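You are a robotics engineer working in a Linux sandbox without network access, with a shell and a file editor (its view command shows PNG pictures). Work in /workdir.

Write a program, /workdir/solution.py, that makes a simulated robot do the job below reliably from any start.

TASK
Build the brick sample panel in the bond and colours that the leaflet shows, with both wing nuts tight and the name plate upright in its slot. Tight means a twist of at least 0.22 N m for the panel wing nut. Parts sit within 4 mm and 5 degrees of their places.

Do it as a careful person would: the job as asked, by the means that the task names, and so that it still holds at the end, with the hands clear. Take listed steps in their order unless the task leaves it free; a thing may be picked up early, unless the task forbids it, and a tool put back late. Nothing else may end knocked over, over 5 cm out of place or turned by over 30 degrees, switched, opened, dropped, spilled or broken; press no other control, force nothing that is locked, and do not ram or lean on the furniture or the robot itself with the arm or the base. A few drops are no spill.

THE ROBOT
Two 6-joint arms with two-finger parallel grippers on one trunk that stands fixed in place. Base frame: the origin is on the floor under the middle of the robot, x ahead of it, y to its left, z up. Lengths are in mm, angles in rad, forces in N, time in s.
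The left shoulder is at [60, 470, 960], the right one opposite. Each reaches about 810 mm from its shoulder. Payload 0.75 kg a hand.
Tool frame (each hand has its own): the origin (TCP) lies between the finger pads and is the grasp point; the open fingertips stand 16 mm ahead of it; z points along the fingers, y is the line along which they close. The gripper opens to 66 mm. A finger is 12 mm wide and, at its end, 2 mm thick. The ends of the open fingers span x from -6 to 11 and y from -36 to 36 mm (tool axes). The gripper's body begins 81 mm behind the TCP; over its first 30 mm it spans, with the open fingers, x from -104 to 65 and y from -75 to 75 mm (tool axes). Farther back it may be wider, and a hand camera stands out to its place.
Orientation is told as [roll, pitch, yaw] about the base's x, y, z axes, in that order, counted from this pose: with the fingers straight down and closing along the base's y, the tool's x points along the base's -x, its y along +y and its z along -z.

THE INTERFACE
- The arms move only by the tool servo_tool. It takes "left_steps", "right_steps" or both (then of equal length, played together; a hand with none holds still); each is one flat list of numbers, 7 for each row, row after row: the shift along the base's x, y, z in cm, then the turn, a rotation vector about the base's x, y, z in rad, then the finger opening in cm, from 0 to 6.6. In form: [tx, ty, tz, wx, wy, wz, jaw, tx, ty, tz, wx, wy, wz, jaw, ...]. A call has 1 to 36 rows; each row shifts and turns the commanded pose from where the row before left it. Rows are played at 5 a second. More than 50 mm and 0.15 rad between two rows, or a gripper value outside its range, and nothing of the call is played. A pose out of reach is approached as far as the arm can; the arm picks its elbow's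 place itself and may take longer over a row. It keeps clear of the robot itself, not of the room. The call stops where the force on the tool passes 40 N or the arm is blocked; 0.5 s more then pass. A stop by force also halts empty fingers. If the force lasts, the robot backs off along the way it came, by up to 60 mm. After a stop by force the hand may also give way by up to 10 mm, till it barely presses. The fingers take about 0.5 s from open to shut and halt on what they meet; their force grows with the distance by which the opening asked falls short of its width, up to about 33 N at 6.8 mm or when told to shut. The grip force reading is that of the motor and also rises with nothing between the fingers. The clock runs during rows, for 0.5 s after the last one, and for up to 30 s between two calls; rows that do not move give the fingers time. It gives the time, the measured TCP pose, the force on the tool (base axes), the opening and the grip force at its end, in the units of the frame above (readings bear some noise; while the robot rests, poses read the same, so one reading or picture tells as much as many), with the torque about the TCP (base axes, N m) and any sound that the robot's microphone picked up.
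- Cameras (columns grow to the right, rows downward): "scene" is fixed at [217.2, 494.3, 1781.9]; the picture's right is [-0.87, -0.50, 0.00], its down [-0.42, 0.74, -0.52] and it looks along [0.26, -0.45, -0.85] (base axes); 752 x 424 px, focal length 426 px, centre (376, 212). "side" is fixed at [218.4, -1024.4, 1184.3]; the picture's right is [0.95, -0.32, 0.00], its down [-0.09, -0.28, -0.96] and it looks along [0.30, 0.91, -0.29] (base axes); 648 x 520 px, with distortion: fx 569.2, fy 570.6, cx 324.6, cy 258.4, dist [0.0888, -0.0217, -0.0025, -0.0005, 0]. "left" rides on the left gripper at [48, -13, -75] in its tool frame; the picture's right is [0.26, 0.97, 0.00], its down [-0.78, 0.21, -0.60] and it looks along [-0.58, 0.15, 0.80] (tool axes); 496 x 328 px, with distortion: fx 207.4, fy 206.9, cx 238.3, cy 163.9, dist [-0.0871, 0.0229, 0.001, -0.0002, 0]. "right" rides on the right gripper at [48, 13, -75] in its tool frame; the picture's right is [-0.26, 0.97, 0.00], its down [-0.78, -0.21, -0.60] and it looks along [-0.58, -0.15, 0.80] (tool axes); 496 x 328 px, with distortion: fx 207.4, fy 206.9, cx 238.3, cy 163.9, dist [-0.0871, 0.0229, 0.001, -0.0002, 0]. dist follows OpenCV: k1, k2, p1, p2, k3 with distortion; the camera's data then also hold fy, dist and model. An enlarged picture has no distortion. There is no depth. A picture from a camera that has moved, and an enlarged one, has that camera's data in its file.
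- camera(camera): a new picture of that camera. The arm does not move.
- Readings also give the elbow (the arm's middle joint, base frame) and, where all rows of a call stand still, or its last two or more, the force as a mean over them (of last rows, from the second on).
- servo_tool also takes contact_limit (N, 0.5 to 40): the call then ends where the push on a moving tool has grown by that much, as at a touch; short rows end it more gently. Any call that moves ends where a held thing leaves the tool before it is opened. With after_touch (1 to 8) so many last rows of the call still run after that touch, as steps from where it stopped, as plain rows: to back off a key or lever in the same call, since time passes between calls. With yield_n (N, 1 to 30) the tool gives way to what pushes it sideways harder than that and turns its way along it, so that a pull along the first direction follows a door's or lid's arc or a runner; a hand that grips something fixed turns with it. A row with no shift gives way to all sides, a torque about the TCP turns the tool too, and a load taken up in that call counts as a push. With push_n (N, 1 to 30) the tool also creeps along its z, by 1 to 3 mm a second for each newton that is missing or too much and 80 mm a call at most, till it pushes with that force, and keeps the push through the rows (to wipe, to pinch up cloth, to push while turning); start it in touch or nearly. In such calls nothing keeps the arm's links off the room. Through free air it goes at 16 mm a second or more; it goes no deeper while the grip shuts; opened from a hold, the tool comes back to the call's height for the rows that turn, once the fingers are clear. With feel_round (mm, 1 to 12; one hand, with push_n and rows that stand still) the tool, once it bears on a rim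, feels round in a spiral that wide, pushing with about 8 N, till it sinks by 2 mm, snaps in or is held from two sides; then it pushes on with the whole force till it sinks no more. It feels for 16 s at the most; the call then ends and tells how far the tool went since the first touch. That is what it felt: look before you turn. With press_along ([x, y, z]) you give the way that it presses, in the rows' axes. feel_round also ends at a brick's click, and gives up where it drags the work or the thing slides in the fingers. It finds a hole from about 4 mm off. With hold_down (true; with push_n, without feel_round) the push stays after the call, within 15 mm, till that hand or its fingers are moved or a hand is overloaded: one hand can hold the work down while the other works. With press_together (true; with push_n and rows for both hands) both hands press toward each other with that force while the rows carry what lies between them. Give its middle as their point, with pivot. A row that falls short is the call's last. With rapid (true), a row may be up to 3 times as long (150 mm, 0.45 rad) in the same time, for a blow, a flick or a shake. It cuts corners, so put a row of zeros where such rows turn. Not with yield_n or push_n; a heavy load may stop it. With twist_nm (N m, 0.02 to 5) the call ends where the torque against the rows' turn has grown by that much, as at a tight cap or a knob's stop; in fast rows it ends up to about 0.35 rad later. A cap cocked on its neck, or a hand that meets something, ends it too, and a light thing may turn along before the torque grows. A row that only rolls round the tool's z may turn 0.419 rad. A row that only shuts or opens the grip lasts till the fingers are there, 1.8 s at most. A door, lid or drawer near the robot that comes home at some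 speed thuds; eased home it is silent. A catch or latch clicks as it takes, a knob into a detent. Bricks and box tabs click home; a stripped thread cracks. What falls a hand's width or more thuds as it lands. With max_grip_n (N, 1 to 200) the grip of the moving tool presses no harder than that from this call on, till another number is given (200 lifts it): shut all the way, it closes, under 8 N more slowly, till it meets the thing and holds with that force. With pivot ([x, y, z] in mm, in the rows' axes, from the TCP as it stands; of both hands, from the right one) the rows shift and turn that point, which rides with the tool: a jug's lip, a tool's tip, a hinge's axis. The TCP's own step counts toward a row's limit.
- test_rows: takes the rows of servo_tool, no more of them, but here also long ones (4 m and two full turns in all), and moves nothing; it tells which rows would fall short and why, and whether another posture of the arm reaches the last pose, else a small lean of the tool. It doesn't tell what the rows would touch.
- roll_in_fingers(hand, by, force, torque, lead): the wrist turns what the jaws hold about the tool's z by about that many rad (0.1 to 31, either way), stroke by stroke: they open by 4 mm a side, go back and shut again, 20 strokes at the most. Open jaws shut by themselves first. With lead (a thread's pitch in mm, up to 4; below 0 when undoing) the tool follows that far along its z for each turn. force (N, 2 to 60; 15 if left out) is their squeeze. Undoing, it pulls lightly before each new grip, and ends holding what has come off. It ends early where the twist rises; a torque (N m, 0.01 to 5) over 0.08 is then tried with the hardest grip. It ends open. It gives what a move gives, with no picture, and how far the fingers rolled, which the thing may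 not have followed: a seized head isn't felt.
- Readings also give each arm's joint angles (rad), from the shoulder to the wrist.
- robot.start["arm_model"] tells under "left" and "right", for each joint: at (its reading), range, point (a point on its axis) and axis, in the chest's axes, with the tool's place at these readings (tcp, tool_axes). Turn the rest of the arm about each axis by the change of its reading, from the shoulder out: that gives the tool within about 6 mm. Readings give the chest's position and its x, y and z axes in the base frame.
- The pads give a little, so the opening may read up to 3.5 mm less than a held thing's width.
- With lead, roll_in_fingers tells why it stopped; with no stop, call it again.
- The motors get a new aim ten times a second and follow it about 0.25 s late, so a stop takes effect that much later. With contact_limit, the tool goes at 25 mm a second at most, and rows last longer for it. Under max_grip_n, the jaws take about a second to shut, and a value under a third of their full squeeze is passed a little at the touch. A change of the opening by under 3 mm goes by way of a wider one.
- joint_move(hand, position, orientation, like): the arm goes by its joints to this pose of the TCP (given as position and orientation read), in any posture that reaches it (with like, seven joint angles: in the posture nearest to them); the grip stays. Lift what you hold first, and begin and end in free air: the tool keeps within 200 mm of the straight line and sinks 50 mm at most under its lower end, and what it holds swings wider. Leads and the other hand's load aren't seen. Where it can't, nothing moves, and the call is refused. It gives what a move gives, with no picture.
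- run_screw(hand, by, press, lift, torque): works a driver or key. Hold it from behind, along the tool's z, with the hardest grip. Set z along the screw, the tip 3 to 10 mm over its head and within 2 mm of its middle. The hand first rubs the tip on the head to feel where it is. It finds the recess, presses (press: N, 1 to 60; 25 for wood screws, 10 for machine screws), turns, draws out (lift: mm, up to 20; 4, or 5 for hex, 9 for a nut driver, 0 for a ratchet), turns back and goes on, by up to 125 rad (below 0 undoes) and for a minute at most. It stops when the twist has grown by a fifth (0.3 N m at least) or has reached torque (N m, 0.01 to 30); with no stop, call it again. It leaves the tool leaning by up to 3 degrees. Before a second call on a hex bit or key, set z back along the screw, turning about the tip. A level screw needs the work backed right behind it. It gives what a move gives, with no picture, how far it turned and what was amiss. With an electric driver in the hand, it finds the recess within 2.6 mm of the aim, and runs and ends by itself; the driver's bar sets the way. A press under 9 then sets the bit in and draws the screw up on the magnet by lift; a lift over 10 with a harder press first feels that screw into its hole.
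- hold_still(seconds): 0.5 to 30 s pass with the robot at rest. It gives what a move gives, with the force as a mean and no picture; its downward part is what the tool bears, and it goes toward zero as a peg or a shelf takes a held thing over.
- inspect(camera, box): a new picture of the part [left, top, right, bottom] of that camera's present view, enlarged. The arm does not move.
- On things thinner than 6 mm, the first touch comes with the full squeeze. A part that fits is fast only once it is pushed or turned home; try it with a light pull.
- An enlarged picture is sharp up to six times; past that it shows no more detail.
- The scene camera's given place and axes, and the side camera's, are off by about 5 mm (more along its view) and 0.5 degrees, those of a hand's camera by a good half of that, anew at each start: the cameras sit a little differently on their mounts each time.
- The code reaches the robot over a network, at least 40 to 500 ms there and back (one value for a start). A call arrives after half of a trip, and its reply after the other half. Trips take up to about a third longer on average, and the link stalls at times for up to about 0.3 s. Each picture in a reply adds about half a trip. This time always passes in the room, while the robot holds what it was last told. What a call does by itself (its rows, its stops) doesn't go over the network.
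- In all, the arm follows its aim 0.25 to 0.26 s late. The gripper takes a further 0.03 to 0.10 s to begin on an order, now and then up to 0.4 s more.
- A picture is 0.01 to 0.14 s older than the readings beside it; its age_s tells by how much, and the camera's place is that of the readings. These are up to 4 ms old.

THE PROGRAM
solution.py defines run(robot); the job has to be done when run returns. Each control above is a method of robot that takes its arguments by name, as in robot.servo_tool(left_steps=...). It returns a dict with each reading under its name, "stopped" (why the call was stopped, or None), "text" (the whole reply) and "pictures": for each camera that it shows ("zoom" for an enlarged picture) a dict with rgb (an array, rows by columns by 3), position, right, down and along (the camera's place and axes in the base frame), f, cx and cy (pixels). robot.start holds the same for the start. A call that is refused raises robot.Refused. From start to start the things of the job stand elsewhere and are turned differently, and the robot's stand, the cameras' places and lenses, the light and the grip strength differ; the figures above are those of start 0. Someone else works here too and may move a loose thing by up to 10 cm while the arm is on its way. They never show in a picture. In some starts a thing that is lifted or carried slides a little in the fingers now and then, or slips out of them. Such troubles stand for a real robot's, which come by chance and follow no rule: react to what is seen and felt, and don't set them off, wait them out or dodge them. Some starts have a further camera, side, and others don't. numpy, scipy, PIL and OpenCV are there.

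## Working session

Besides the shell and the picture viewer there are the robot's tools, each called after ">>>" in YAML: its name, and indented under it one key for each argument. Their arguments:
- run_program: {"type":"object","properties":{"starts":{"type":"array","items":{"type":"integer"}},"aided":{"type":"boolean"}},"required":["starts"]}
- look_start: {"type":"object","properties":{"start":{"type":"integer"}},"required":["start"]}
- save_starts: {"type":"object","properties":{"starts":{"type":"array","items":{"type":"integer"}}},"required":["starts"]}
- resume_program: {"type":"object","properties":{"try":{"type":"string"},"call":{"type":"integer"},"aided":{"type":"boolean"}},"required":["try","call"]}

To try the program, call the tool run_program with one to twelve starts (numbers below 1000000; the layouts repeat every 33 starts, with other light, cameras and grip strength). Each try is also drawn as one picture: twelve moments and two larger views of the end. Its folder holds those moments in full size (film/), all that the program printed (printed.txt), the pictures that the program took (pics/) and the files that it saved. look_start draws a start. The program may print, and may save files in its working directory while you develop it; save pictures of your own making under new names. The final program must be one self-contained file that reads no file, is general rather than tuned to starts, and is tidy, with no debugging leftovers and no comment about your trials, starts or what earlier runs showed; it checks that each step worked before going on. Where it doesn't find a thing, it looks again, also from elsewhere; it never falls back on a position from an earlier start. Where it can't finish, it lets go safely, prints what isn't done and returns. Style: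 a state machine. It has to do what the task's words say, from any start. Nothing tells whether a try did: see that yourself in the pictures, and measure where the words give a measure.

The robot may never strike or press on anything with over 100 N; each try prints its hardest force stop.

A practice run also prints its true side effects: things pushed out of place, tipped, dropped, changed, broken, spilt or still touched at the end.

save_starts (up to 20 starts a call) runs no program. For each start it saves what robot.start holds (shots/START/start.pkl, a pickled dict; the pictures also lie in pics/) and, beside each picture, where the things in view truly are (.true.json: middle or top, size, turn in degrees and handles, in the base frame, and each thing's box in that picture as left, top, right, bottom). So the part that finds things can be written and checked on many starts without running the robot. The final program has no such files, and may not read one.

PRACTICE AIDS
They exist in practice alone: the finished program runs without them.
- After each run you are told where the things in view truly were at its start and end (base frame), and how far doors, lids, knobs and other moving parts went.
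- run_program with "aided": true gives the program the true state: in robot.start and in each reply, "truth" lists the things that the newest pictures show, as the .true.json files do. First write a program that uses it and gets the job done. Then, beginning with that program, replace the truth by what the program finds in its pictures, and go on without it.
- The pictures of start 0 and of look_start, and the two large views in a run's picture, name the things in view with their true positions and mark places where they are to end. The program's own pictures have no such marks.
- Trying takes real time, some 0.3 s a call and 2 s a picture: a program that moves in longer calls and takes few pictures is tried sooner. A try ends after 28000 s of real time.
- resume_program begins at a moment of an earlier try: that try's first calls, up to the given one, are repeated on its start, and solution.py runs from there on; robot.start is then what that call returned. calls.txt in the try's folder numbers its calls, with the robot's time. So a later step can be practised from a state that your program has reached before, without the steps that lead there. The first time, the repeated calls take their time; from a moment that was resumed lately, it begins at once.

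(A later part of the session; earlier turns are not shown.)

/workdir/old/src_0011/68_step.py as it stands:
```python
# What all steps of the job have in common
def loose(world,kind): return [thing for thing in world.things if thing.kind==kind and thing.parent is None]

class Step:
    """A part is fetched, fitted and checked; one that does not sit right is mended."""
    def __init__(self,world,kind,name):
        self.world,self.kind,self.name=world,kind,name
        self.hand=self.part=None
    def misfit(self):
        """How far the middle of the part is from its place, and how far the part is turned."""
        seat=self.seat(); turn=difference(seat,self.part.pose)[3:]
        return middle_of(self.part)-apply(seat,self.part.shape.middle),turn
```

```bash
cd /workdir; cat src/62_survey.py src/65_handling.py src/68_step.py
```

```text
# Finding the things of the job, at the start and whenever one is not where it was
STOCK=collections.Counter(('base','leaflet','plate','nut','nut')+('rail',)*len(COURSES)+sum(COURSES,()))
def missing(world): return STOCK-collections.Counter(thing.kind for thing in world.things)
def family(kind): return kind.split()[0]
def hue_due(kind): return dict(base='grey',leaflet='grey',rail='grey',plate='yellow',nut='yellow').get(family(kind),kind.split()[-1])
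def resting_poses(kind,fallen):
    """The poses in which a thing may rest on the table, as at the base frame's origin."""
    high=shape_of(kind).high; most=0.6 if kind in ('base','leaflet') else np.pi/2
    rests=[np.eye(4)]*(kind!='plate')+[frame(ry(np.pi/2),high[0]*EZ)]*(fallen and family(kind) in ('full','half','plate'))
    return [place(0,0,TABLE_Z,yaw)@rest for rest in rests for yaw in np.linspace(-most,most,int(2*most*high[1]/4.5)+1,endpoint=False)]
def within(thing,point,axes=slice(3)):
    at=apply(inverse(thing.pose),point); return ((at>thing.shape.low)&(at<thing.shape.high))[axes].all()
def has_room(world,shape,pose):
    """Whether a model in this pose would be on the table and hardly reach into the known things."""
    middle,spared=apply(pose,shape.middle),[thing for thing in world.things if thing.kind in ('table','holder')]
    if not within(world.table,pose[:3,3],slice(2)): return False
    if not len(shape.balls): return True
    if any(within(thing,middle) for thing in world.things if thing not in spared): return False
    planes=world.obstacles(spared); outside=(planes[:,:,:3]@apply(pose,shape.balls[:,:3]).T+planes[:,:,3:]).max(1)
    return (shape.balls[:,3]-outside).max()<6
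def spot(world,name,view,fallen):
    """Searches a picture for the things that are missing, the large ones first, and adds those that it shows."""
    eye=world.cameras[name].pose; grid=apply(world.table.pose,np.mgrid[-360:260:20,-600:601:20,0:1].reshape(3,-1).T)
    grid=grid[view.inside(view.project(eye,grid))&((grid-eye[:3,3])@eye[:3,2]>0),:2]; found=[]
    if len(grid)<20: return
    search=Search(view,eye,grid.min(0),grid.max(0))
    def rate(model,pose):
        scene=world.scene()+[(shape_of(model),pose)]
        hue=hue_of(view,eye,scene,len(scene)-1) if has_room(world,*scene[-1]) else None
        kind=next((kind for kind in missing(world) if family(kind)==family(model) and hue_due(kind)==hue),None)
        if kind is None: return 0,None,pose
        scene[-1]=shape_of(kind if ' ' in kind else model),pose
        score,match,pose=agreement(view,eye,scene,len(scene)-1,lying(2,120/shape_of(model).high[1],pose))
        return score*(match>0.3),kind,pose
    for model in ('base','leaflet','rail','full buff','half buff','plate in holder','plate','nut'):
        def wanted(): return family(model) in map(family,missing(world))
        poses=resting_poses(model,fallen)
        rated=[rate(model,pose) for pose in search.candidates(shape_of(model),poses,80)] if wanted() and poses else []
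        while wanted():
            rated=sorted((entry for entry in rated if entry[0]>2),key=lambda entry:-entry[0])
            if not rated: break
            score,kind,pose=rate(model,rated.pop(0)[2])
            if score<=2: continue
            if rated and score<0.9*rated[0][0]: rated.append((score,kind,pose)); continue
            score,kind,pose=max((rate(model,slid) for slid in slides(pose,min(100,0.6*shape_of(model).high[1]))),key=lambda entry:entry[0])
            if score>2: found+=take_in(world,kind,model,pose,name,view); dbg.say('found',kind,pose[:3,3],yaw_of(pose)/DEG,score)
    if found: world.learn(name,view,found)
def slides(pose,reach):
    """A pose, and others up to reach from it along the thing's length, where only its ends tell them apart."""
    return [pose@place(0,y,0) for y in sorted(np.arange(-(reach//6),reach//6+1)*6,key=abs)]
def take_in(world,kind,model,pose,name,view):
    if model=='plate in holder':
        world.things=[thing for thing in world.things if thing.kind!='holder']
        holder=world.add_seen(model,pose,name,view); holder.kind='holder'
        return [holder,world.add(kind,frame(p=HOLDER_FLOOR*EZ),doubt_of((0.4,0.7,0.2),(0.1,2,0.4)),holder)]
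    thing=world.add_seen(kind,pose,name,view)
    if kind=='base': world.base=thing; world.table.parent,world.table.offset=thing,np.eye(4)
    return [thing]
def loose(world,kinds):
    """The things of these kinds that are neither built in nor held."""
    holders=[thing for thing in world.things if thing.kind=='holder']
    return [thing for thing in world.things if thing.kind in kinds and thing is not world.base and (thing.parent is None or thing.parent in holders)]
def review(world,name,view,fallen):
    """Learns from a picture and searches it for the things that are missing or that it does not bear out."""
    if world.learn(name,view)<0.4 and name!='scene' and world.base is not None: return
    doubtful=[thing for thing in loose(world,STOCK) if thing.match is not None and thing.match<0.27]
    hues=[hue_of(view,world.cameras[name].pose,world.scene(),world.things.index(thing)) for thing in doubtful]
    dbg.say('doubtful',*[(thing.kind,f'{thing.match:.2f}',hue) for thing,hue in zip(doubtful,hues)])
    world.things=[thing for thing in world.things if thing not in doubtful]
    if missing(world): spot(world,name,view,fallen)
    for thing,hue in zip(doubtful,hues):
        if hue in (None,hue_due(thing.kind)) and missing(world)[thing.kind]: world.things.append(thing)
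def survey(world):
    """Looks over the table with the scene camera, and with the hands' cameras at the start and while something is missing."""
    first=world.base is None
    for name in ('right','left'): world.hands[name].travel(parked(world.hands[name]),0)
    review(world,'scene',world.mosaic(list(itertools.product((310,830),(-570,530),(TABLE_Z,TABLE_Z+60))),1.3),not first)
    for name,x,y in (('left',480,300),('left',660,300),('right',500,-420),('right',560,-100)):
        if first or missing(world):
            hand=world.hands[name]; points=[[x+dx,y+dy,TABLE_Z+20] for dx in (-150,0,150) for dy in (-110,110)]
            hand.travel(viewpoint(hand,points,[min(x-130,420),0.9*y,1150],[]),0); review(world,name,world.picture(name),not first)
    dbg.say('missing',dict(missing(world)))
    if world.base is None: raise Trouble("the panel's base is not found")
# Picking things up, putting them down and passing them on. A grip is the tool's pose in the thing's frame.
LIFT,BERTH=70.,11.
MASS={'full':0.42,'half':0.21,'rail':0.25,'plate':0.03,'nut':0.03}
def top_grip(height,depth,tilt,camera_side,along=0.):
    """A grip that closes across a thing from above, tilted along it."""
    return tool_with(rx(tilt)@rz(-camera_side*np.pi/2)@DOWN,FINGERTIP,np.array([0,along,height-depth]))
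def closing_axis(grip): return int(np.argmax(np.abs(grip[:3,1])*[2,1,1]))
def width_in(thing,grip): return (thing.shape.high-thing.shape.low)[closing_axis(grip)]
def skew_of(grip): return np.arccos(min(1,abs(grip[closing_axis(grip),1])))
def pad_cover(thing,grip):
    """The least and the greatest y, in the tool's frame, of what lies of a thing between the pads."""
    grid=np.meshgrid(*(np.linspace(a,b,int((b-a)/1.5)+2) for a,b in zip(thing.shape.low,thing.shape.high)),sparse=True)
    x,y,z=(sum(row[axis]*grid[axis] for axis in range(3))+row[3] for row in inverse(grip)[:3])
    covered=y[(z<TIP_Z+2)&(np.abs(x-FINGERTIP[0])<7.4+0.17*(TIP_Z-z))]
    return (covered.min(),covered.max()) if len(covered) else (0.,0.)
def jaw_for(thing,grip):
    if skew_of(grip)<4*DEG: return min(OPEN,width_in(thing,grip)+14)
    return min(OPEN,2*np.abs(pad_cover(thing,grip)).max()+8)
def pad_doubt(grip,shift,turn):
    """The doubt of a held thing that may have slid along the pads and turned on them by so much."""
    across=np.arange(3)==closing_axis(grip)
    return doubt_of(np.where(across,0.3,shift),np.where(across,turn,0.7))
def shut_on(hand,thing,grip):
    """Shuts the fingers on a thing, which rides with the hand from now on; the pads square it up as far as friction lets them."""
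    hand.grip(0); dbg.state(hand,'shut')
    width,skew=width_in(thing,grip),skew_of(grip)
    if not 0.85*width-2<hand.gap<(width+20*np.sin(skew))/np.cos(skew)+2.5: raise Trouble(f'the {thing.kind} is not between the fingers')
    local=inverse(hand.pose)@thing.pose; normal=local[:3,closing_axis(grip)]*np.sign(local[1,closing_axis(grip)])
    turn=unit(np.cross(normal,EY))*np.arccos(min(1,normal[1])); poses=[]
    far_edge=apply(local,thing.shape.high*[1,0,1]+apply(grip,FINGERTIP)*EY)
    for part in np.linspace(1,0,1 if skew<4*DEG or width<5 else 2+int(skew/(8*DEG))):
        held=turned(local,rotation(part*turn),far_edge)
        poses.append(shifted(held,-np.mean(pad_cover(thing,inverse(held)))*EY))
    thing.put(hand.pose@poses[0],pad_doubt(grip,1.2+10*skew,1.2),hand); hand.load=MASS[family(thing.kind)]
    return poses
def has_lost(hand): return hand.held is not None and hand.gap<0.4*width_in(hand.held,inverse(hand.held.local))
def let_go(hand,pose,doubt,parent=None):
    hand.held.put(pose,doubt,parent); hand.load=0.
def room_to_pick(hand,thing,pose,grip,lift=LIFT):
    T=pose@grip; return hand.room_at([T,back(T,30),back(T,60),shifted(T,lift*EZ)],jaw_for(thing,grip),[thing],berth=BERTH)
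def rated_grips(hand,thing,pose,grips):
    """Those of the grips in which a thing can be picked up from a pose, with their costs; the best first."""
    rooms=[room_to_pick(hand,thing,pose,grip) for grip in grips]
    return sorted([(0.5*rank-min(room,2),grip) for rank,(room,grip) in enumerate(zip(rooms,grips)) if room>-4],key=lambda rated:rated[0])
def skew_grip(hand,thing):
    """For a thing that is too far or too hemmed in for a square grip: the least skew one that hooks its far top edge, or None."""
    high,mass=thing.shape.high,MASS[family(thing.kind)]; aside=min(high[1]-6,15/mass)
    def grip_of(v,camera_side):
        tilt,tip,twist,along=v; R=rz(twist)@ry(-tip)@top_grip(0,0,tilt,camera_side)[:3,:3]
        grip=tool_with(R,FINGERTIP-(8+max(0,high[2]/8-10*tip))*EZ,high*[1,0,1]+along*EY)
        return grip@frame(p=np.mean(pad_cover(thing,grip))*EY)
    def cost(v,camera_side):
        grip=grip_of(v,camera_side); T=thing.pose@grip; beyond=norm(back(T,WRIST_TO_TCP)[:3,3]-shoulder(hand.side))-592
        room=hand.room_at([T,back(T,35)],jaw_for(thing,grip),[thing],0.3,BERTH) if beyond<8 else -np.inf
        return 0.1*np.arccos(abs(grip[0,1]))/DEG+0.05*mass*abs(v[3])+0.1*abs(v[0])+0.2*max(0,beyond)-np.clip(room,-30,4)
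    limits=[(-1.1,1.1),(0,0.95),np.array([-1,1])*min(0.5,26/high[1]),(-aside,aside)]
    found=[(differential_evolution(cost,limits,(side,),maxiter=22,popsize=9,seed=1,polish=False),side) for side in (1,-1)]
    best,side=min(found,key=lambda result:result[0].fun); dbg.say('skew',best.x*[57,57,57,1],side,best.fun)
    return grip_of(best.x,side) if best.fun<8 else None
def pick(hand,thing,grip,way_out=()):
    """Picks a thing up; way_out holds shifts that first free it from where it sits."""
    world=hand.world
    def target(distance=0): return back(thing.pose@grip,distance)
    make_room(hand,[target(),target(80)]); dbg.say('pick',thing.kind,hand.name,thing.pose[:3,3],'z',grip[:3,2],'skew',skew_of(grip)/DEG)
    hand.travel(target(60),jaw_for(thing,grip)); confirm(hand,thing); dbg.true(thing,'seen')
    hand.move(target(30),step=25); world.look(hand.name); hand.settle(target(30),tolerance=1.2)
    hand.move(target(),step=15); hand.settle(target(),tolerance=1.5,tries=1); dbg.say('miss',difference(target(),hand.pose)[:3])
    poses=shut_on(hand,thing,grip)
    if way_out: hand.move(*(shifted(hand.pose,shift) for shift in way_out),step=5,touch=True); dbg.state(hand,'out')
    for _ in range(3):
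        why=hand.move(lifted(hand) if skew_of(grip)<25*DEG else back(hand.pose,60),step=20)
        if has_lost(hand): raise Trouble(f'the {thing.kind} has left the fingers')
        if not why: break
    else: raise Trouble(why)
    if len(poses)>1:
        views={hand.name:world.picture(hand.name),'scene':world.picture('scene',middle_of(thing),2*thing.shape.high[1]+80)}
        world.locate(thing,[hand.pose@pose for pose in poses],doubt_of((2,2,4),4),views); dbg.true(thing,'skew held'); dbg.say('skew',skew_of(inverse(thing.local))/DEG,thing.match)
def lifted(hand):
    """The tool's pose straight above, or a little nearer where the arm would be stretched too far."""
    toward=unit((shoulder(hand.side)-hand.pose[:3,3])*[1,1,0])
    poses=[shifted(hand.pose,LIFT*EZ+nearer*toward) for nearer in range(0,30,3)]
    return next((T for T in poses if (q:=hand.joints_for(T)) is not None and hand.allows(q,JOINT_MARGIN/2)),poses[-1])
def confirm(hand,thing):
    """Makes sure, from the hand that hovers over it, that a thing still is where it was."""
    world=hand.world; view=world.picture(hand.name); reach=0 if thing.kind=='rail' else min(30,0.6*thing.shape.high[1])
    world.locate(thing,slides(thing.pose,reach),lying(1.5,0.7,thing.pose),{hand.name:view})
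    hue=hue_of(view,hand.camera.pose,world.scene(),world.things.index(thing)); dbg.say('confirm',thing.match,hue)
    if thing.match<(0.15 if hue in (None,hue_due(thing.kind)) else 0.3):
        world.things.remove(thing)
        raise Trouble(f'the {thing.kind} is not where it was')
def is_free(planes,thing,pose,room):
    """Whether a thing in this pose would have so much room to the solids with these planes."""
    balls=thing.shape.balls; outside=(planes[:,:,:3]@apply(pose,balls[:,:3]).T+planes[:,:,3:]).max(1)
    return (outside-balls[:,3]).min()>room
def free_spots(hand,thing):
    """Poses in which a thing would stand on the table clear of all others, those between the arms first."""
    world=hand.world; planes=world.obstacles([thing,world.table]); edge=apply(world.table.pose,world.table.shape.low)[0]
    spots=sorted(itertools.product(edge+np.arange(30,270,10),range(-400,381,20)),key=lambda spot:np.hypot(spot[0]-400,spot[1]))
    return (pose for pose in (place(x,y,TABLE_Z) for x,y in spots) if is_free(planes,thing,pose,14))
def can_put(hand,thing,grip,spot):
    return hand.room_at([spot@grip,back(spot@grip,50),shifted(spot@grip,40*EZ)],jaw_for(thing,grip),[thing],berth=BERTH)>-2
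def put_down(hand,spot):
    world,thing=hand.world,hand.held
    def at(height): return shifted(spot,height*EZ)@inverse(thing.local)
    make_room(hand,[at(0),at(80)]); hand.travel(at(25)); thing.loosen(pad_doubt(inverse(thing.local),2,2))
    world.look(hand.name); world.look('scene',spot[:3,3],1.2*thing.shape.high[1]*2+100); dbg.true(thing,'to put')
    hand.settle(at(12),tolerance=1.5,tries=2); hand.move(at(2),at(-2.5),step=6,touch=True)
    jaw=jaw_for(thing,inverse(thing.local)); let_go(hand,place(*thing.pose[:2,3],TABLE_Z,yaw_of(thing.pose)),lying(2,1))
    hand.grip(jaw); hand.move(back(hand.pose,50),step=20,touch=True); world.look(hand.name); dbg.true(thing,'put')
def set_aside(hand,suits):
    """Puts the held thing down on a free spot, if it can be on one that suits."""
    thing=hand.held; spots=[spot for spot in itertools.islice(free_spots(hand,thing),80) if can_put(hand,thing,inverse(thing.local),spot)]
    if not spots: raise Trouble(f'there is no place to put the {thing.kind} down')
    put_down(hand,next(filter(suits,spots),spots[0]))
def fetch(hand,things,grips,any_grips):
    """Gets one of the things into a hand in one of the grips. If none lies right for that, one is first set down where it does."""
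    for _ in range(3):
        ways=[(*rated,thing) for thing in things for rated in rated_grips(hand,thing,thing.pose,grips)]
        if ways:
            _,grip,thing=min(ways,key=lambda way:way[0])
            pick(hand,thing,grip)
            return thing
        giver,thing,grip=way_to_bring(hand.world,things,any_grips); pick(giver,thing,grip)
        set_aside(giver,lambda spot:rated_grips(hand,thing,spot,grips))
        if giver is not hand: giver.travel(home(giver))
    raise Trouble(f'no {things[0].kind} comes within reach of the {hand.name} hand')
def way_to_bring(world,things,any_grips):
    """A hand, one of the things and a grip with which it can be brought to a free spot between the arms."""
    pairs=sorted(itertools.product(world.hands.values(),things),key=lambda pair:norm(pair[1].pose[:3,3]-shoulder(pair[0].side)))
    for hand,thing in pairs:
        spots=list(itertools.islice(free_spots(hand,thing),3))
        for _,grip in rated_grips(hand,thing,thing.pose,any_grips(hand)):
            if any(can_put(hand,thing,grip,spot) for spot in spots): return hand,thing,grip
    for hand,thing in pairs[:2]:
        grip=skew_grip(hand,thing)
        if grip is not None: return hand,thing,grip
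    raise Trouble(f'no {things[0].kind} can be reached')
def hand_over(giver,spot,grip):
    """The giver shows what it holds at the pose spot, and the other hand takes it in this grip."""
    world,taker,thing=giver.world,giver.other,giver.held; given=inverse(thing.local)
    def target(distance=0): return back(thing.pose@grip,distance)
    jaw=jaw_for(thing,grip)+12; taker.travel(back(spot@grip,110),jaw); giver.travel(spot@given); taker.move(target(70)); thing.loosen(pad_doubt(given,2,1.5))
    world.look(giver.name); world.look(taker.name); world.look('scene',middle_of(thing),2*thing.shape.high[1]+60); dbg.true(thing,'shown')
    taker.move(target(35)); world.look(taker.name); taker.settle(target(35),tolerance=1.2)
    taker.move(target(),step=15); taker.settle(target(),tolerance=1.5,tries=2); dbg.say('miss',difference(target(),taker.pose)[:3]); world.look(giver.name)
    shut_on(taker,thing,grip); giver.load=0.; thing.loosen(doubt_of(0.5,1.2))
    giver.grip(jaw_for(thing,given)+5); giver.move(back(giver.pose,60),step=20); world.look(giver.name); world.look(taker.name); dbg.true(thing,'taken')
# What all steps of the job have in common
class Step:
    """A part is fetched, fitted and checked; one that does not sit right is mended."""
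    def __init__(self,world,kind,name):
        self.world,self.kind,self.name=world,kind,name
        self.hand=self.part=None; self.mends=self.troubles=0; self.below=[]
    def stock(self):
        things=loose(self.world,[self.kind])
        if not things: raise Trouble(f'no {self.kind} is found')
        return things
    def look(self):
        """Looks at the part's place with the other hand's camera, enlarged, and with the own; the better match counts."""
        self.world.look(self.hand.other.name,*self.focus()); match=self.part.match or 0
        self.world.look(self.hand.name); self.part.match=max(match,self.part.match or 0)
    def find(self,least_match=0.3):
        """Looks for the fitted part, if need be again from nearby; one that is not seen near its place is forgotten."""
        self.look()
        if self.part.match<least_match:
            middle=self.focus()[0]; watch(self.hand.other,middle,middle+[-190,-100*self.hand.side,120],[])
            self.part.loosen(doubt_of(4,(2,10,2))); self.look()
        if self.part.match<least_match: self.forget()
    def forget(self):
        self.world.things.remove(self.part)
        raise Trouble(f'{self.name} is not in its place')
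    def misfit(self):
        """How far the middle of the part is from its place, and how far the part is turned."""
        seat=self.seat(); turn=difference(seat,self.part.pose)[3:]
        return middle_of(self.part)-apply(seat,self.part.shape.middle),turn
    def passable(self):
        """Whether the part is within the job's limits, though it did not pass the stricter check."""
        shift,turn=self.misfit()
        return norm(shift)<4.5 and norm(turn)<5.5*DEG
    def mend(self): """Without a remedy of its own, a step is only checked again."""
```

```bash
cd /workdir; cat src/70_slips.py src/72_rails.py src/74_plate.py
```

```text
# Laying a slip. The panel is too far away to set one down upright: it lands leaning, with its near lower edge
# against the near lip, and the near finger then stands it up.
SLIP_DEPTH,SLIP_JAW,RAISING_JAW,HOVER,ENTRY=15.,34.,28.,66.,-6.
def leaning(seat,lean,x,y=0.,z=0.):
    """A slip's pose when it leans toward the robot and has its near lower edge at x, y, z from its seat."""
    return seat@frame(ry(-lean),(x,y,z))@frame(p=SLIP_THICK/2*EX)
def raising(seat,grip,lean,more):
    """Tool poses and openings with which the near fingertip stands a leaning slip up, while the tool leans more."""
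    corner=np.array([TIP_X0 if grip[2,0]>0 else TIP_X1,0,TIP_Z]); _,y,z=apply(grip,corner); poses=[]
    parts=np.array([0,0.1,0.25,0.45,0.65,0.85,1]); jaws=np.interp(parts,[0,0.45],[SLIP_THICK+1,RAISING_JAW])
    for part,jaw in zip(parts,jaws):
        R=(leaning(seat,lean+more*part,0)@grip)[:3,:3]; height=z+(SLIP_HEIGHT-12-z)*part
        point=apply(leaning(seat,lean*(1-part)+2*DEG*part,-10.5),[-SLIP_THICK/2,y,height])
        poses.append(tool_with(R,corner-np.sign(grip[0,1])*jaw/2*EY,point))
    return poses,jaws
def way_to_lay(hand,seat,grip):
    """The least lean at which a slip in this grip can be landed, the lean for coming in, and the tool's further lean."""
    def clear(lean,heights): return hand.room_at([leaning(seat,lean,ENTRY-1,0,z)@grip for z in heights],SLIP_THICK+4)>5
    def stands(lean,more):
        steps,_=raising(seat,grip,lean,more)
        return hand.room_at([steps[3],steps[-1],back(steps[-1],35)],SLIP_JAW)>4
    for lean in np.arange(12,49,2)*DEG:
        if clear(lean,[0]) and clear(lean-DEG,[0]):
            high=next((lean+extra for extra in np.arange(0,25,2)*DEG if all(clear(lean+extra*part,[HOVER*part]) for part in (1,0.65,0.3))),None)
            more=next((more for more in np.arange(0,17,4)*DEG if stands(lean,more)),None)
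            if high is not None and more is not None: return lean,high,more
    return None
def slip_grips(hand,most=70):
    return [top_grip(SLIP_HEIGHT,SLIP_DEPTH,-hand.side*tilt,-hand.side*camera_side) for tilt in np.arange(0,most+1,10)*DEG for camera_side in (1,-1)]
def grips_to_lay(hand,seat):
    """Grips in which a slip can be laid on its seat, the best first, and the least lean that they need."""
    rated=[]
    for number,grip in enumerate(slip_grips(hand,50)):
        way=way_to_lay(hand,seat,grip)
        if way: rated.append((np.dot(way,[1,0.2,0.2])+0.12*abs(grip[1,2])+4*DEG*(number%2),number,way[0],grip))
    return [grip for *_,grip in sorted(rated)],min([lean for _,_,lean,_ in rated],default=np.inf)
def course_floor(course): return CHANNEL_FLOOR+course*(SLIP_HEIGHT+WEB)

class SlipStep(Step):
    """A course is laid from the left; each slip is slid against the one before it, and the last comes down along its rod."""
    def __init__(self,world,course,number):
        kinds=COURSES[course]; lengths=[2*shape_of(kind).high[1] for kind in kinds]
        super().__init__(world,kinds[number],f'the {kinds[number]} slip {number+1} of course {course+1}')
        self.z,self.last=course_floor(course),number==len(kinds)-1; self.grip=self.way=self.thuds=None
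        self.y,self.toward,self.aside=ROD_Y-4-sum(lengths[:number])-lengths[number]/2,1,4+2*number
        if self.last: self.y,self.toward,self.aside=4-ROD_Y+lengths[number]/2,-1,-2
    def seat(self): return self.world.base.pose@place(0,self.y,self.z)
    def fetch(self):
        things=self.stock(); options=[]
        for hand in self.world.hands.values():
            grips,lean=grips_to_lay(hand,self.seat()); at_hand=any(thing.pose[1,3]*hand.side>0 for thing in things)
            options.append((lean-8*DEG*at_hand,hand.side,hand,grips)); dbg.say(hand.name,'lean',lean/DEG)
        *_,self.hand,grips=min(options)
        if not grips: raise Trouble(f'the place of {self.name} cannot be reached')
        self.part=fetch(self.hand,things,grips,slip_grips)
    def plan(self):
        self.grip=inverse(self.part.local); self.way=way_to_lay(self.hand,self.seat(),self.grip)
        if self.way is None: raise Trouble(f'the {self.kind} slip cannot be laid in this grip')
        dbg.say('lean',np.array(self.way)/DEG)
    def at(self,x,y,z):
        """The tool's pose when the slip's near lower edge is at x, z from the seat and y beyond it."""
        return leaning(self.seat(),np.interp(z,[0,HOVER],self.way[:2]),x,self.toward*y,z)@inverse(self.part.local)
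    def edge(self):
        """The x, y and z of both ends of the slip's near lower edge."""
        ends=[[-SLIP_THICK/2,y,0] for y in (self.part.shape.low[1],self.part.shape.high[1])]
        return apply(inverse(self.seat())@self.part.pose,ends).T
    def focus(self): return apply(self.seat(),[-15,0,40]),1.2*FULL
    def watch(self,poses):
        middle,end=self.focus()[0],self.part.shape.high[1]
        points=middle+[[0,y,z] for y in (-end,0,end) for z in (0,60)]
        watch(self.hand.other,points,middle+[-190,-170*self.hand.side,150],room_needed(self.hand,poses))
    def fit(self):
        hand=self.hand; self.plan(); self.watch([self.at(ENTRY,0,z) for z in (0,72,140)])
        hand.travel(self.at(ENTRY,-max(self.aside,3),HOVER+4)); self.part.loosen(pad_doubt(inverse(self.part.local),2,1.5)); self.look(); dbg.true(self.part,'hover')
        self.plan(); self.enter(); hand.move(self.at(ENTRY,-self.aside,9),step=15,touch=True)
        self.look(); dbg.true(self.part,'low'); dbg.say('edge',self.edge()); self.land(); self.stand_up()
    def enter(self):
        """Lowers the slip beside its neighbour; the last of a course has to find its gap."""
        hand=self.hand
        for attempt in range(4):
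            hand.settle(self.at(ENTRY,-max(self.aside,1),HOVER),tolerance=1.2,tries=2)
            if not self.last: return
            hand.move(*(self.at(ENTRY,attempt-self.aside,z) for z in (HOVER-2,SLIP_HEIGHT-18)),step=9,touch=True)
            self.part.loosen(pad_doubt(inverse(self.part.local),1,1.5)); self.world.look(hand.other.name); dbg.say('gap',self.edge())
            if self.edge()[2].max()<SLIP_HEIGHT-7: return
        raise Trouble(f'the {self.kind} slip does not go into its gap')
    def land(self):
        """Sets the near lower edge down in the channel and draws it against the near lip; over the lip it is lifted again."""
        hand=self.hand; ahead,pull,depth,way_in=0,11,4,[self.at(ENTRY,3,7),self.at(ENTRY-1,2,-3)]
        for _ in range(7):
            hand.move(*way_in,self.at(ahead-pull,2,-depth),step=4,touch=True,landing=True)
            x,_,z=self.edge(); way_in=[]; dbg.say('landed',self.edge(),ahead,depth,pull)
            if x.min()<-12.5 or x.min()<-11.5 and z.mean()>1.7:
                ahead,pull,depth=min(ahead-10.5-x.min(),5),11,4
                hand.move(self.at(x.mean(),-1,12),step=6,touch=True); hand.settle(self.at(ENTRY,-1,12),tolerance=1.5,tries=2)
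                self.part.loosen(pad_doubt(inverse(self.part.local),1,1.5)); self.look(); way_in=[self.at(ENTRY+ahead/2,2,z) for z in (7,-3)]
            elif z.mean()>1.7: depth,pull=depth+2,pull+0.8*(x.max()>-8)
            elif x.max()>-9: pull+=1.2
            else: return
        if x.min()<-12.5 or x.max()>-7 or z.mean()>3: raise Trouble(f'the {self.kind} slip does not go into the channel')
    def stand_up(self):
        hand=self.hand; self.thuds=self.world.thuds; lean,_,more=self.way; steps,_=raising(self.seat(),inverse(self.part.local),lean,more)
        let_go(hand,self.seat(),doubt_of((2,1.5,1),(0.3,6,0.4)),self.world.base)
        here=hand.pose; ahead=shifted(here,2*here[:3,1]*np.sign(here[0,1]))
        hand.play([hand.joints_for(T) for T in (here,here,ahead,ahead)],[0,24,24,24],touch=True)
        hand.play([hand.joints_for(T) for T in steps[2:]],[RAISING_JAW+1]*5,touch=True)
        hand.move(back(hand.pose,35),step=15,jaw=SLIP_JAW)
    def check(self):
        self.find(0.3 if self.world.thuds==self.thuds else 0.5); shift,turn=self.misfit(); dbg.true(self.part,'stood'); dbg.say('rel',shift,turn/DEG,self.part.match)
        return (np.abs(shift)<[2.5,3,1.8]).all() and norm(turn)<3.5*DEG and (self.last or shift[1]>-1.8)
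    def mend(self):
        """The far finger tips the slip back between the fingers, and it is lifted a little and landed anew."""
        hand,slip,seat,grip=self.hand,self.part,self.seat(),self.grip; along=self.misfit()[0][1]; lean,_,more=self.way
        behind=tool_with((leaning(seat,lean+more,0)@grip)[:3,:3],FINGERTIP+np.sign(grip[0,1])*21*EY,apply(slip.pose,[17,0,50]))
        held=leaning(seat,lean+4*DEG,-9.5,along); deep=back(held@grip,-7); self.watch([behind,back(behind,60)])
        hand.travel(back(behind,25),42,ignore=[slip]); hand.settle(back(behind,25),tolerance=1.5,tries=2); hand.move(behind,step=10)
        poses=between(behind,deep,4,1); hand.play([hand.joints_for(T) for T in poses],np.linspace(40,24,len(poses)),touch=True)
        hand.move(held@grip,step=4,touch=True); hand.grip(0)
        if hand.gap<SLIP_THICK/2: self.forget()
        slip.put(hand.pose@inverse(grip),doubt_of(1,1)); shut_on(hand,slip,grip)
        slip.loosen(pad_doubt(grip,2,1.5)); hand.move(self.at(ENTRY,-2,12)); self.look(); dbg.true(slip,'again'); self.land(); self.stand_up()
# Threading a rail. One hand lifts it from the table, the other takes it over from the front, with
# a level tool, sets one hole after the other on its rod and lets it down.
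RAIL_HEIGHT=WEB+2*LIP
HOLES=np.array([[0,ROD_Y,LIP],[0,-ROD_Y,LIP]])
ROD_TIPS=np.array([[0,ROD_Y,ROD_TOP],[0,-ROD_Y,ROD_TOP]])
def rail_grips(hand,places):
    """Grips from above, at these distances from the middle toward the hand's side."""
    return [top_grip(RAIL_HEIGHT,RAIL_HEIGHT-1-5.4*np.sin(tilt),-hand.side*tilt,-hand.side*camera_side,along*hand.side)
        for along in places for tilt in np.array([30,40,45,20,10])*DEG for camera_side in (1,-1)]
def draw_near(giver,rail,grips):
    """Draws a rail over the table, by a fingertip in its channel, till the giver can pick it up in one of the grips."""
    world=giver.world; planes=world.obstacles([rail,world.table])
    def moved(distance): return rail.pose@place(-distance,0,0)
    def at(x,z): return tool_with(pointing(0.7*azimuth_to(hand,rail.pose[:3,3]),lean),[TIP_X1,0,TIP_Z],apply(rail.pose,[x,0,LIP+WEB+z]))
    free=itertools.takewhile(lambda distance:is_free(planes,rail,moved(distance),5),range(30,171,15))
    distance=next((distance for distance in free if rated_grips(giver,rail,moved(distance-20),grips)),None)
    if distance is None: return
    for hand,lean in itertools.product((giver,giver.other),np.arange(25,51,5)*DEG):
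        if hand.room_at([at(3,40),at(3,3),at(-9-distance,3),at(-distance,40)],0,[rail],berth=BERTH)>3: break
    else: return
    make_room(hand,[at(3,40),at(-distance,40)]); hand.travel(at(3,40),0); confirm(hand,rail); hand.settle(at(3,12),tolerance=1.5,tries=2); dbg.say('pick','DRAW',hand.name,distance,lean/DEG)
    hand.move(at(3,-3),at(-9-distance,-3),at(-6-distance,0),step=12,touch=True); dbg.state(hand,'drawn'); hand.move(at(-distance,40),step=15)
    poses=[moved(part) for part in np.arange(distance,-4,-5)]; rail.put(poses[0],lying(2,1))
    views={hand.name:world.picture(hand.name),'scene':world.picture('scene',middle_of(rail),RAIL_LENGTH)}
    world.locate(rail,poses,lying(3,2),views); dbg.true(rail,'drawn')
def front_grip(hand,depth):
    return tool_with(pointing(-20*DEG*hand.side,np.pi/2,hand.side*np.pi/2),FINGERTIP,np.array([depth-RAIL_WIDTH/2,-2*hand.side,RAIL_HEIGHT/2]))
def over_rods(base,offsets):
    """A rail's pose when its left and right holes lie at these offsets from the rods' tips."""
    left,right=ROD_TIPS+offsets; y=unit(left-right)
    return base.pose@tool_with(axes(EZ-y*y[2],y),HOLES[0],left)
def hole_offsets(base,rail): return apply(inverse(base.pose)@rail.pose,HOLES)-ROD_TIPS
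def thread(hand,seat,deep):
    """Puts the held rail on the rods, the far hole first, and lets it drop on its seat; deep tells of a grip over its whole width."""
    world,rail,watcher=hand.world,hand.held,hand.other; far=int(hand.side>0); tips=apply(world.base.pose,ROD_TIPS)
    def offsets(at_far,at_near): return np.outer(np.roll([at_far,at_near],far),EZ)
    def at(offsets): return over_rods(world.base,offsets)@inverse(held)
    def look(both):
        world.look(watcher.name,tips[far],130)
        if both: world.look('scene',tips[1-far],150)
        dbg.say('holes',hole_offsets(world.base,rail))
    held=rail.local; lowest=(inverse(world.base.pose)@seat())[2,3]+LIP-ROD_TOP+(40 if deep else 13)
    watch(watcher,tips,tips[far]+[-150,70*watcher.side,70],room_needed(hand,[hand.pose]+[shifted(at(offsets(10,24)),[x,0,0]) for x in (0,-60,-120)]))
    hand.travel(at(offsets(25,39))); rail.loosen(pad_doubt(inverse(held),1.5,1))
    for _ in range(2):
        look(True); held=rail.local; hand.settle(at(offsets(6,20)),apply(held,HOLES),0.8,3)
    for hole,aim in ((far,offsets(-7,9)),(1-far,np.maximum(offsets(-12,-9),lowest))):
        for _ in range(6):
            hand.move(at(aim),step=4,turn=0.02,touch=True); rail.loosen(doubt_of(0.3,(1,0.4,0.2))); look(hole!=far)
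            seen=hole_offsets(world.base,rail)[hole]
            if seen[2]<-3: break
            aim[hole,:2]-=seen[:2]*[1,hole==far]
        else: raise Trouble('a hole of the rail does not go on its rod')
    hand.move(at(offsets(lowest,lowest)),step=12,touch=True); dbg.state(hand,'low'); dbg.true(rail)
    let_go(hand,seat(),doubt_of((1,1,3),(0.6,2,0.2)),world.base); hand.send([hand.aim]*4,np.linspace(18,52 if deep else 19,4))
    here=shifted(hand.pose,-10*deep*EZ); hand.move(back(here,28),back(here,50),step=7,touch=True)

class RailStep(Step):
    def __init__(self,world,course,slips):
        super().__init__(world,'rail',f'the rail on course {course+1}'); self.below=slips
        self.z,self.deep=course_floor(course)+SLIP_HEIGHT-LIP,course<len(COURSES)-1
    def seat(self): return self.world.base.pose@place(0,0,self.z)
    def focus(self): return self.seat()[:3,3],RAIL_LENGTH
    def fetch(self):
        self.hand=self.world.hands['right' if self.seat()[1,3]<0 else 'left']; giver=self.hand.other
        rail,grips=min(self.stock(),key=lambda rail:rail.pose[0,3]),rail_grips(giver,[40])
        for _ in range(2):
            if not rated_grips(giver,rail,rail.pose,grips): draw_near(giver,rail,grips)
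        self.part=fetch(giver,[rail],grips,lambda hand:rail_grips(hand,[0,25,50,70]))
        hand_over(giver,place(480,20*self.hand.side,960),front_grip(self.hand,RAIL_WIDTH+2 if self.deep else 11))
    def fit(self): thread(self.hand,self.seat,self.deep)
    def check(self):
        self.find(); shift,turn=self.misfit(); dbg.true(self.part,'seated'); dbg.say('rel',shift,turn/DEG,self.part.match)
        return norm(shift)<3.5 and norm(turn)<4*DEG
# The name plate. The panel leaves no room for an upright hand, so the plate goes into the mouth of its slot
# leaning and with one corner first; the near finger then stands it up, and it drops in.
PLATE_DIP,FORK=4*DEG,14.
def plate_grips(hand,tilts,along,depth):
    return [top_grip(PLATE_HEIGHT,depth,-hand.side*tilt*DEG,-hand.side*camera_side,along*hand.side) for tilt in tilts for camera_side in (1,-1)]
def pick_from_holder(hand,plate):
    """Takes the plate with the least lean that reaches it, and draws it out along that lean."""
    for lean,upright in itertools.product(np.array([0,5,10,12,14,17])*DEG,plate_grips(hand,(30,25,35),36,10)):
        grip=turned(upright,ry(-lean),(PLATE_HEIGHT-6)*EZ); T=plate.pose@grip
        if hand.room_at([T,back(T,30),back(T,60),shifted(T,20*EZ)],jaw_for(plate,grip),[plate],0.3)>2:
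            return pick(hand,plate,grip,[plate.pose[:3,:3]@[-(14+z)*np.tan(lean),0,z] for z in (2,18)])
    raise Trouble('the name plate cannot be reached')

class PlateStep(Step):
    """The hand on the holder's side passes the plate to the other one, which reaches the slot better."""
    def __init__(self,world):
        super().__init__(world,'plate','the name plate'); self.lean=self.grip=None
    def seat(self): return self.world.base.pose@place(SLOT_X,0,FOOT_THICK)
    def leaning(self,lean,x,y,z,dip=0.):
        """The plate's pose when its near lower corner on the right is at x, y, z from the right end of the slot's mouth."""
        return self.seat()@frame(ry(-lean)@rx(dip),(x,y-SLOT_LENGTH/2,z+SLOT_TOP-FOOT_THICK))@frame(p=(PLATE_THICK/2,PLATE_LENGTH/2,0))
    def at(self,x,y,z,dip): return self.leaning(self.lean,x,y,z,dip)@inverse(self.part.local)
    def corners(self):
        """The x, y and z of both near lower corners, in the same measure."""
        ends=[[-PLATE_THICK/2,y,0] for y in (-PLATE_LENGTH/2,PLATE_LENGTH/2)]
        return (apply(inverse(self.seat())@self.part.pose,ends)-[0,-SLOT_LENGTH/2,SLOT_TOP-FOOT_THICK]).T
    def least_lean(self,grip):
        for lean in np.arange(14,37,2)*DEG:
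            poses=[self.leaning(lean,*at)@grip for at in ((2,6,25,PLATE_DIP),(2,6,-4,PLATE_DIP),(-4,-2,-6),(FORK/2-3+34*np.sin(lean),1,-5))]
            if self.hand.room_at(poses,FORK+4,[self.part])>3: return lean
        return np.inf
    def fetch(self):
        self.hand,self.part=self.world.hands['right'],self.stock()[0]; hand,giver,plate=self.hand,self.hand.other,self.part
        pick_from_holder(giver,plate); spot=frame(ry(-15*DEG),(450,0,850)); shown=room_needed(giver,[spot@inverse(plate.local)],True)
        def fits(grip): return all(room_between(own,balls)>4 for own in room_needed(hand,[spot@grip]) for balls in shown)
        hand_over(giver,spot,min(plate_grips(hand,(20,15,25,30),28,13),key=lambda grip:self.least_lean(grip)+(not fits(grip))))
    def focus(self): return apply(self.seat(),[0,0,30]),170
    def fit(self):
        hand=self.hand; self.lean=self.least_lean(inverse(self.part.local)); dbg.say('lean',self.lean/DEG)
        if self.lean==np.inf: raise Trouble('the name plate cannot be set in with this grip')
        middle=apply(self.seat(),[0,0,25]); points=middle+[[0,y,z] for y in (-50,0,50) for z in (0,40)]
        watch(hand.other,points,middle+[-130,130,110],room_needed(hand,[self.at(2,6,z,PLATE_DIP) for z in (0,60,120)]))
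        hand.travel(self.at(2,6,25,PLATE_DIP))
        for _ in range(3):
            self.part.loosen(pad_doubt(inverse(self.part.local),2,1.5)); self.look(); dbg.true(self.part,'hover')
            hand.settle(self.at(2,6,6,PLATE_DIP),tolerance=1,tries=3); self.look()
            if self.land(): return self.stand_up()
            hand.move(self.at(0,3,15,PLATE_DIP),step=6,touch=True)
        raise Trouble('the name plate does not go into its slot')
    def land(self):
        """Draws the low corner into the slot and against its end, and then lets the other corner down."""
        hand=self.hand
        hand.move(self.at(2,6,-3,PLATE_DIP),self.at(-4,6,-6,PLATE_DIP),step=3,touch=True); dbg.say('corner',self.corners()); dbg.state(hand); dbg.snap(self.world,hand.other.name,middle_of(self.part),150)
        hand.move(self.at(-4,-4,-6,PLATE_DIP),step=3,touch=True); dbg.say('slid',self.corners()); dbg.state(hand)
        hand.move(self.at(-4,-3,-7,-0.5*DEG),step=3,turn=0.02,touch=True); dbg.say('level',self.corners()); dbg.state(hand)
        self.part.loosen(pad_doubt(inverse(self.part.local),1,1.5)); self.look(); x,_,z=self.corners(); dbg.say('seen',self.corners()); dbg.true(self.part)
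        return z.max()<0.3 and x.min()>-5
    def fork(self,x,jaw):
        """The tool's pose with the tip of the near pad at x from the near face of the plate in its place."""
        corner=np.array([TIP_X0 if self.grip[2,0]>0 else TIP_X1,0,TIP_Z]); R=(self.leaning(self.lean,0,0,0)@self.grip)[:3,:3]
        return tool_with(R,corner-np.sign(self.grip[0,1])*jaw/2*EY,apply(self.seat(),[x-PLATE_THICK/2,apply(self.grip,corner)[1],PLATE_HEIGHT-9]))
    def stand_up(self):
        hand=self.hand; self.grip=inverse(self.part.local); here=hand.pose; ahead=shifted(here,3*here[:3,1]*np.sign(here[0,1]))
        let_go(hand,self.seat(),doubt_of((1,1,2),(1.5,5,0.5)),self.world.base)
        hand.play([hand.joints_for(T) for T in (here,ahead,ahead)],[5,FORK,FORK],touch=True); dbg.snap(self.world,hand.other.name,middle_of(self.part),150)
        hand.move(self.fork(0,FORK),step=3,touch=True); dbg.say('miss',difference(self.fork(0,FORK),hand.pose)[:3]); dbg.snap(self.world,hand.other.name,middle_of(self.part),150)
        hand.move(back(hand.pose,35),step=12,touch=True)
    def check(self):
        self.find(); shift,turn=self.misfit(); dbg.true(self.part,'stood'); dbg.say('rel',shift,turn/DEG,self.part.match)
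        return norm(shift)<3 and norm(turn)<3.5*DEG
```

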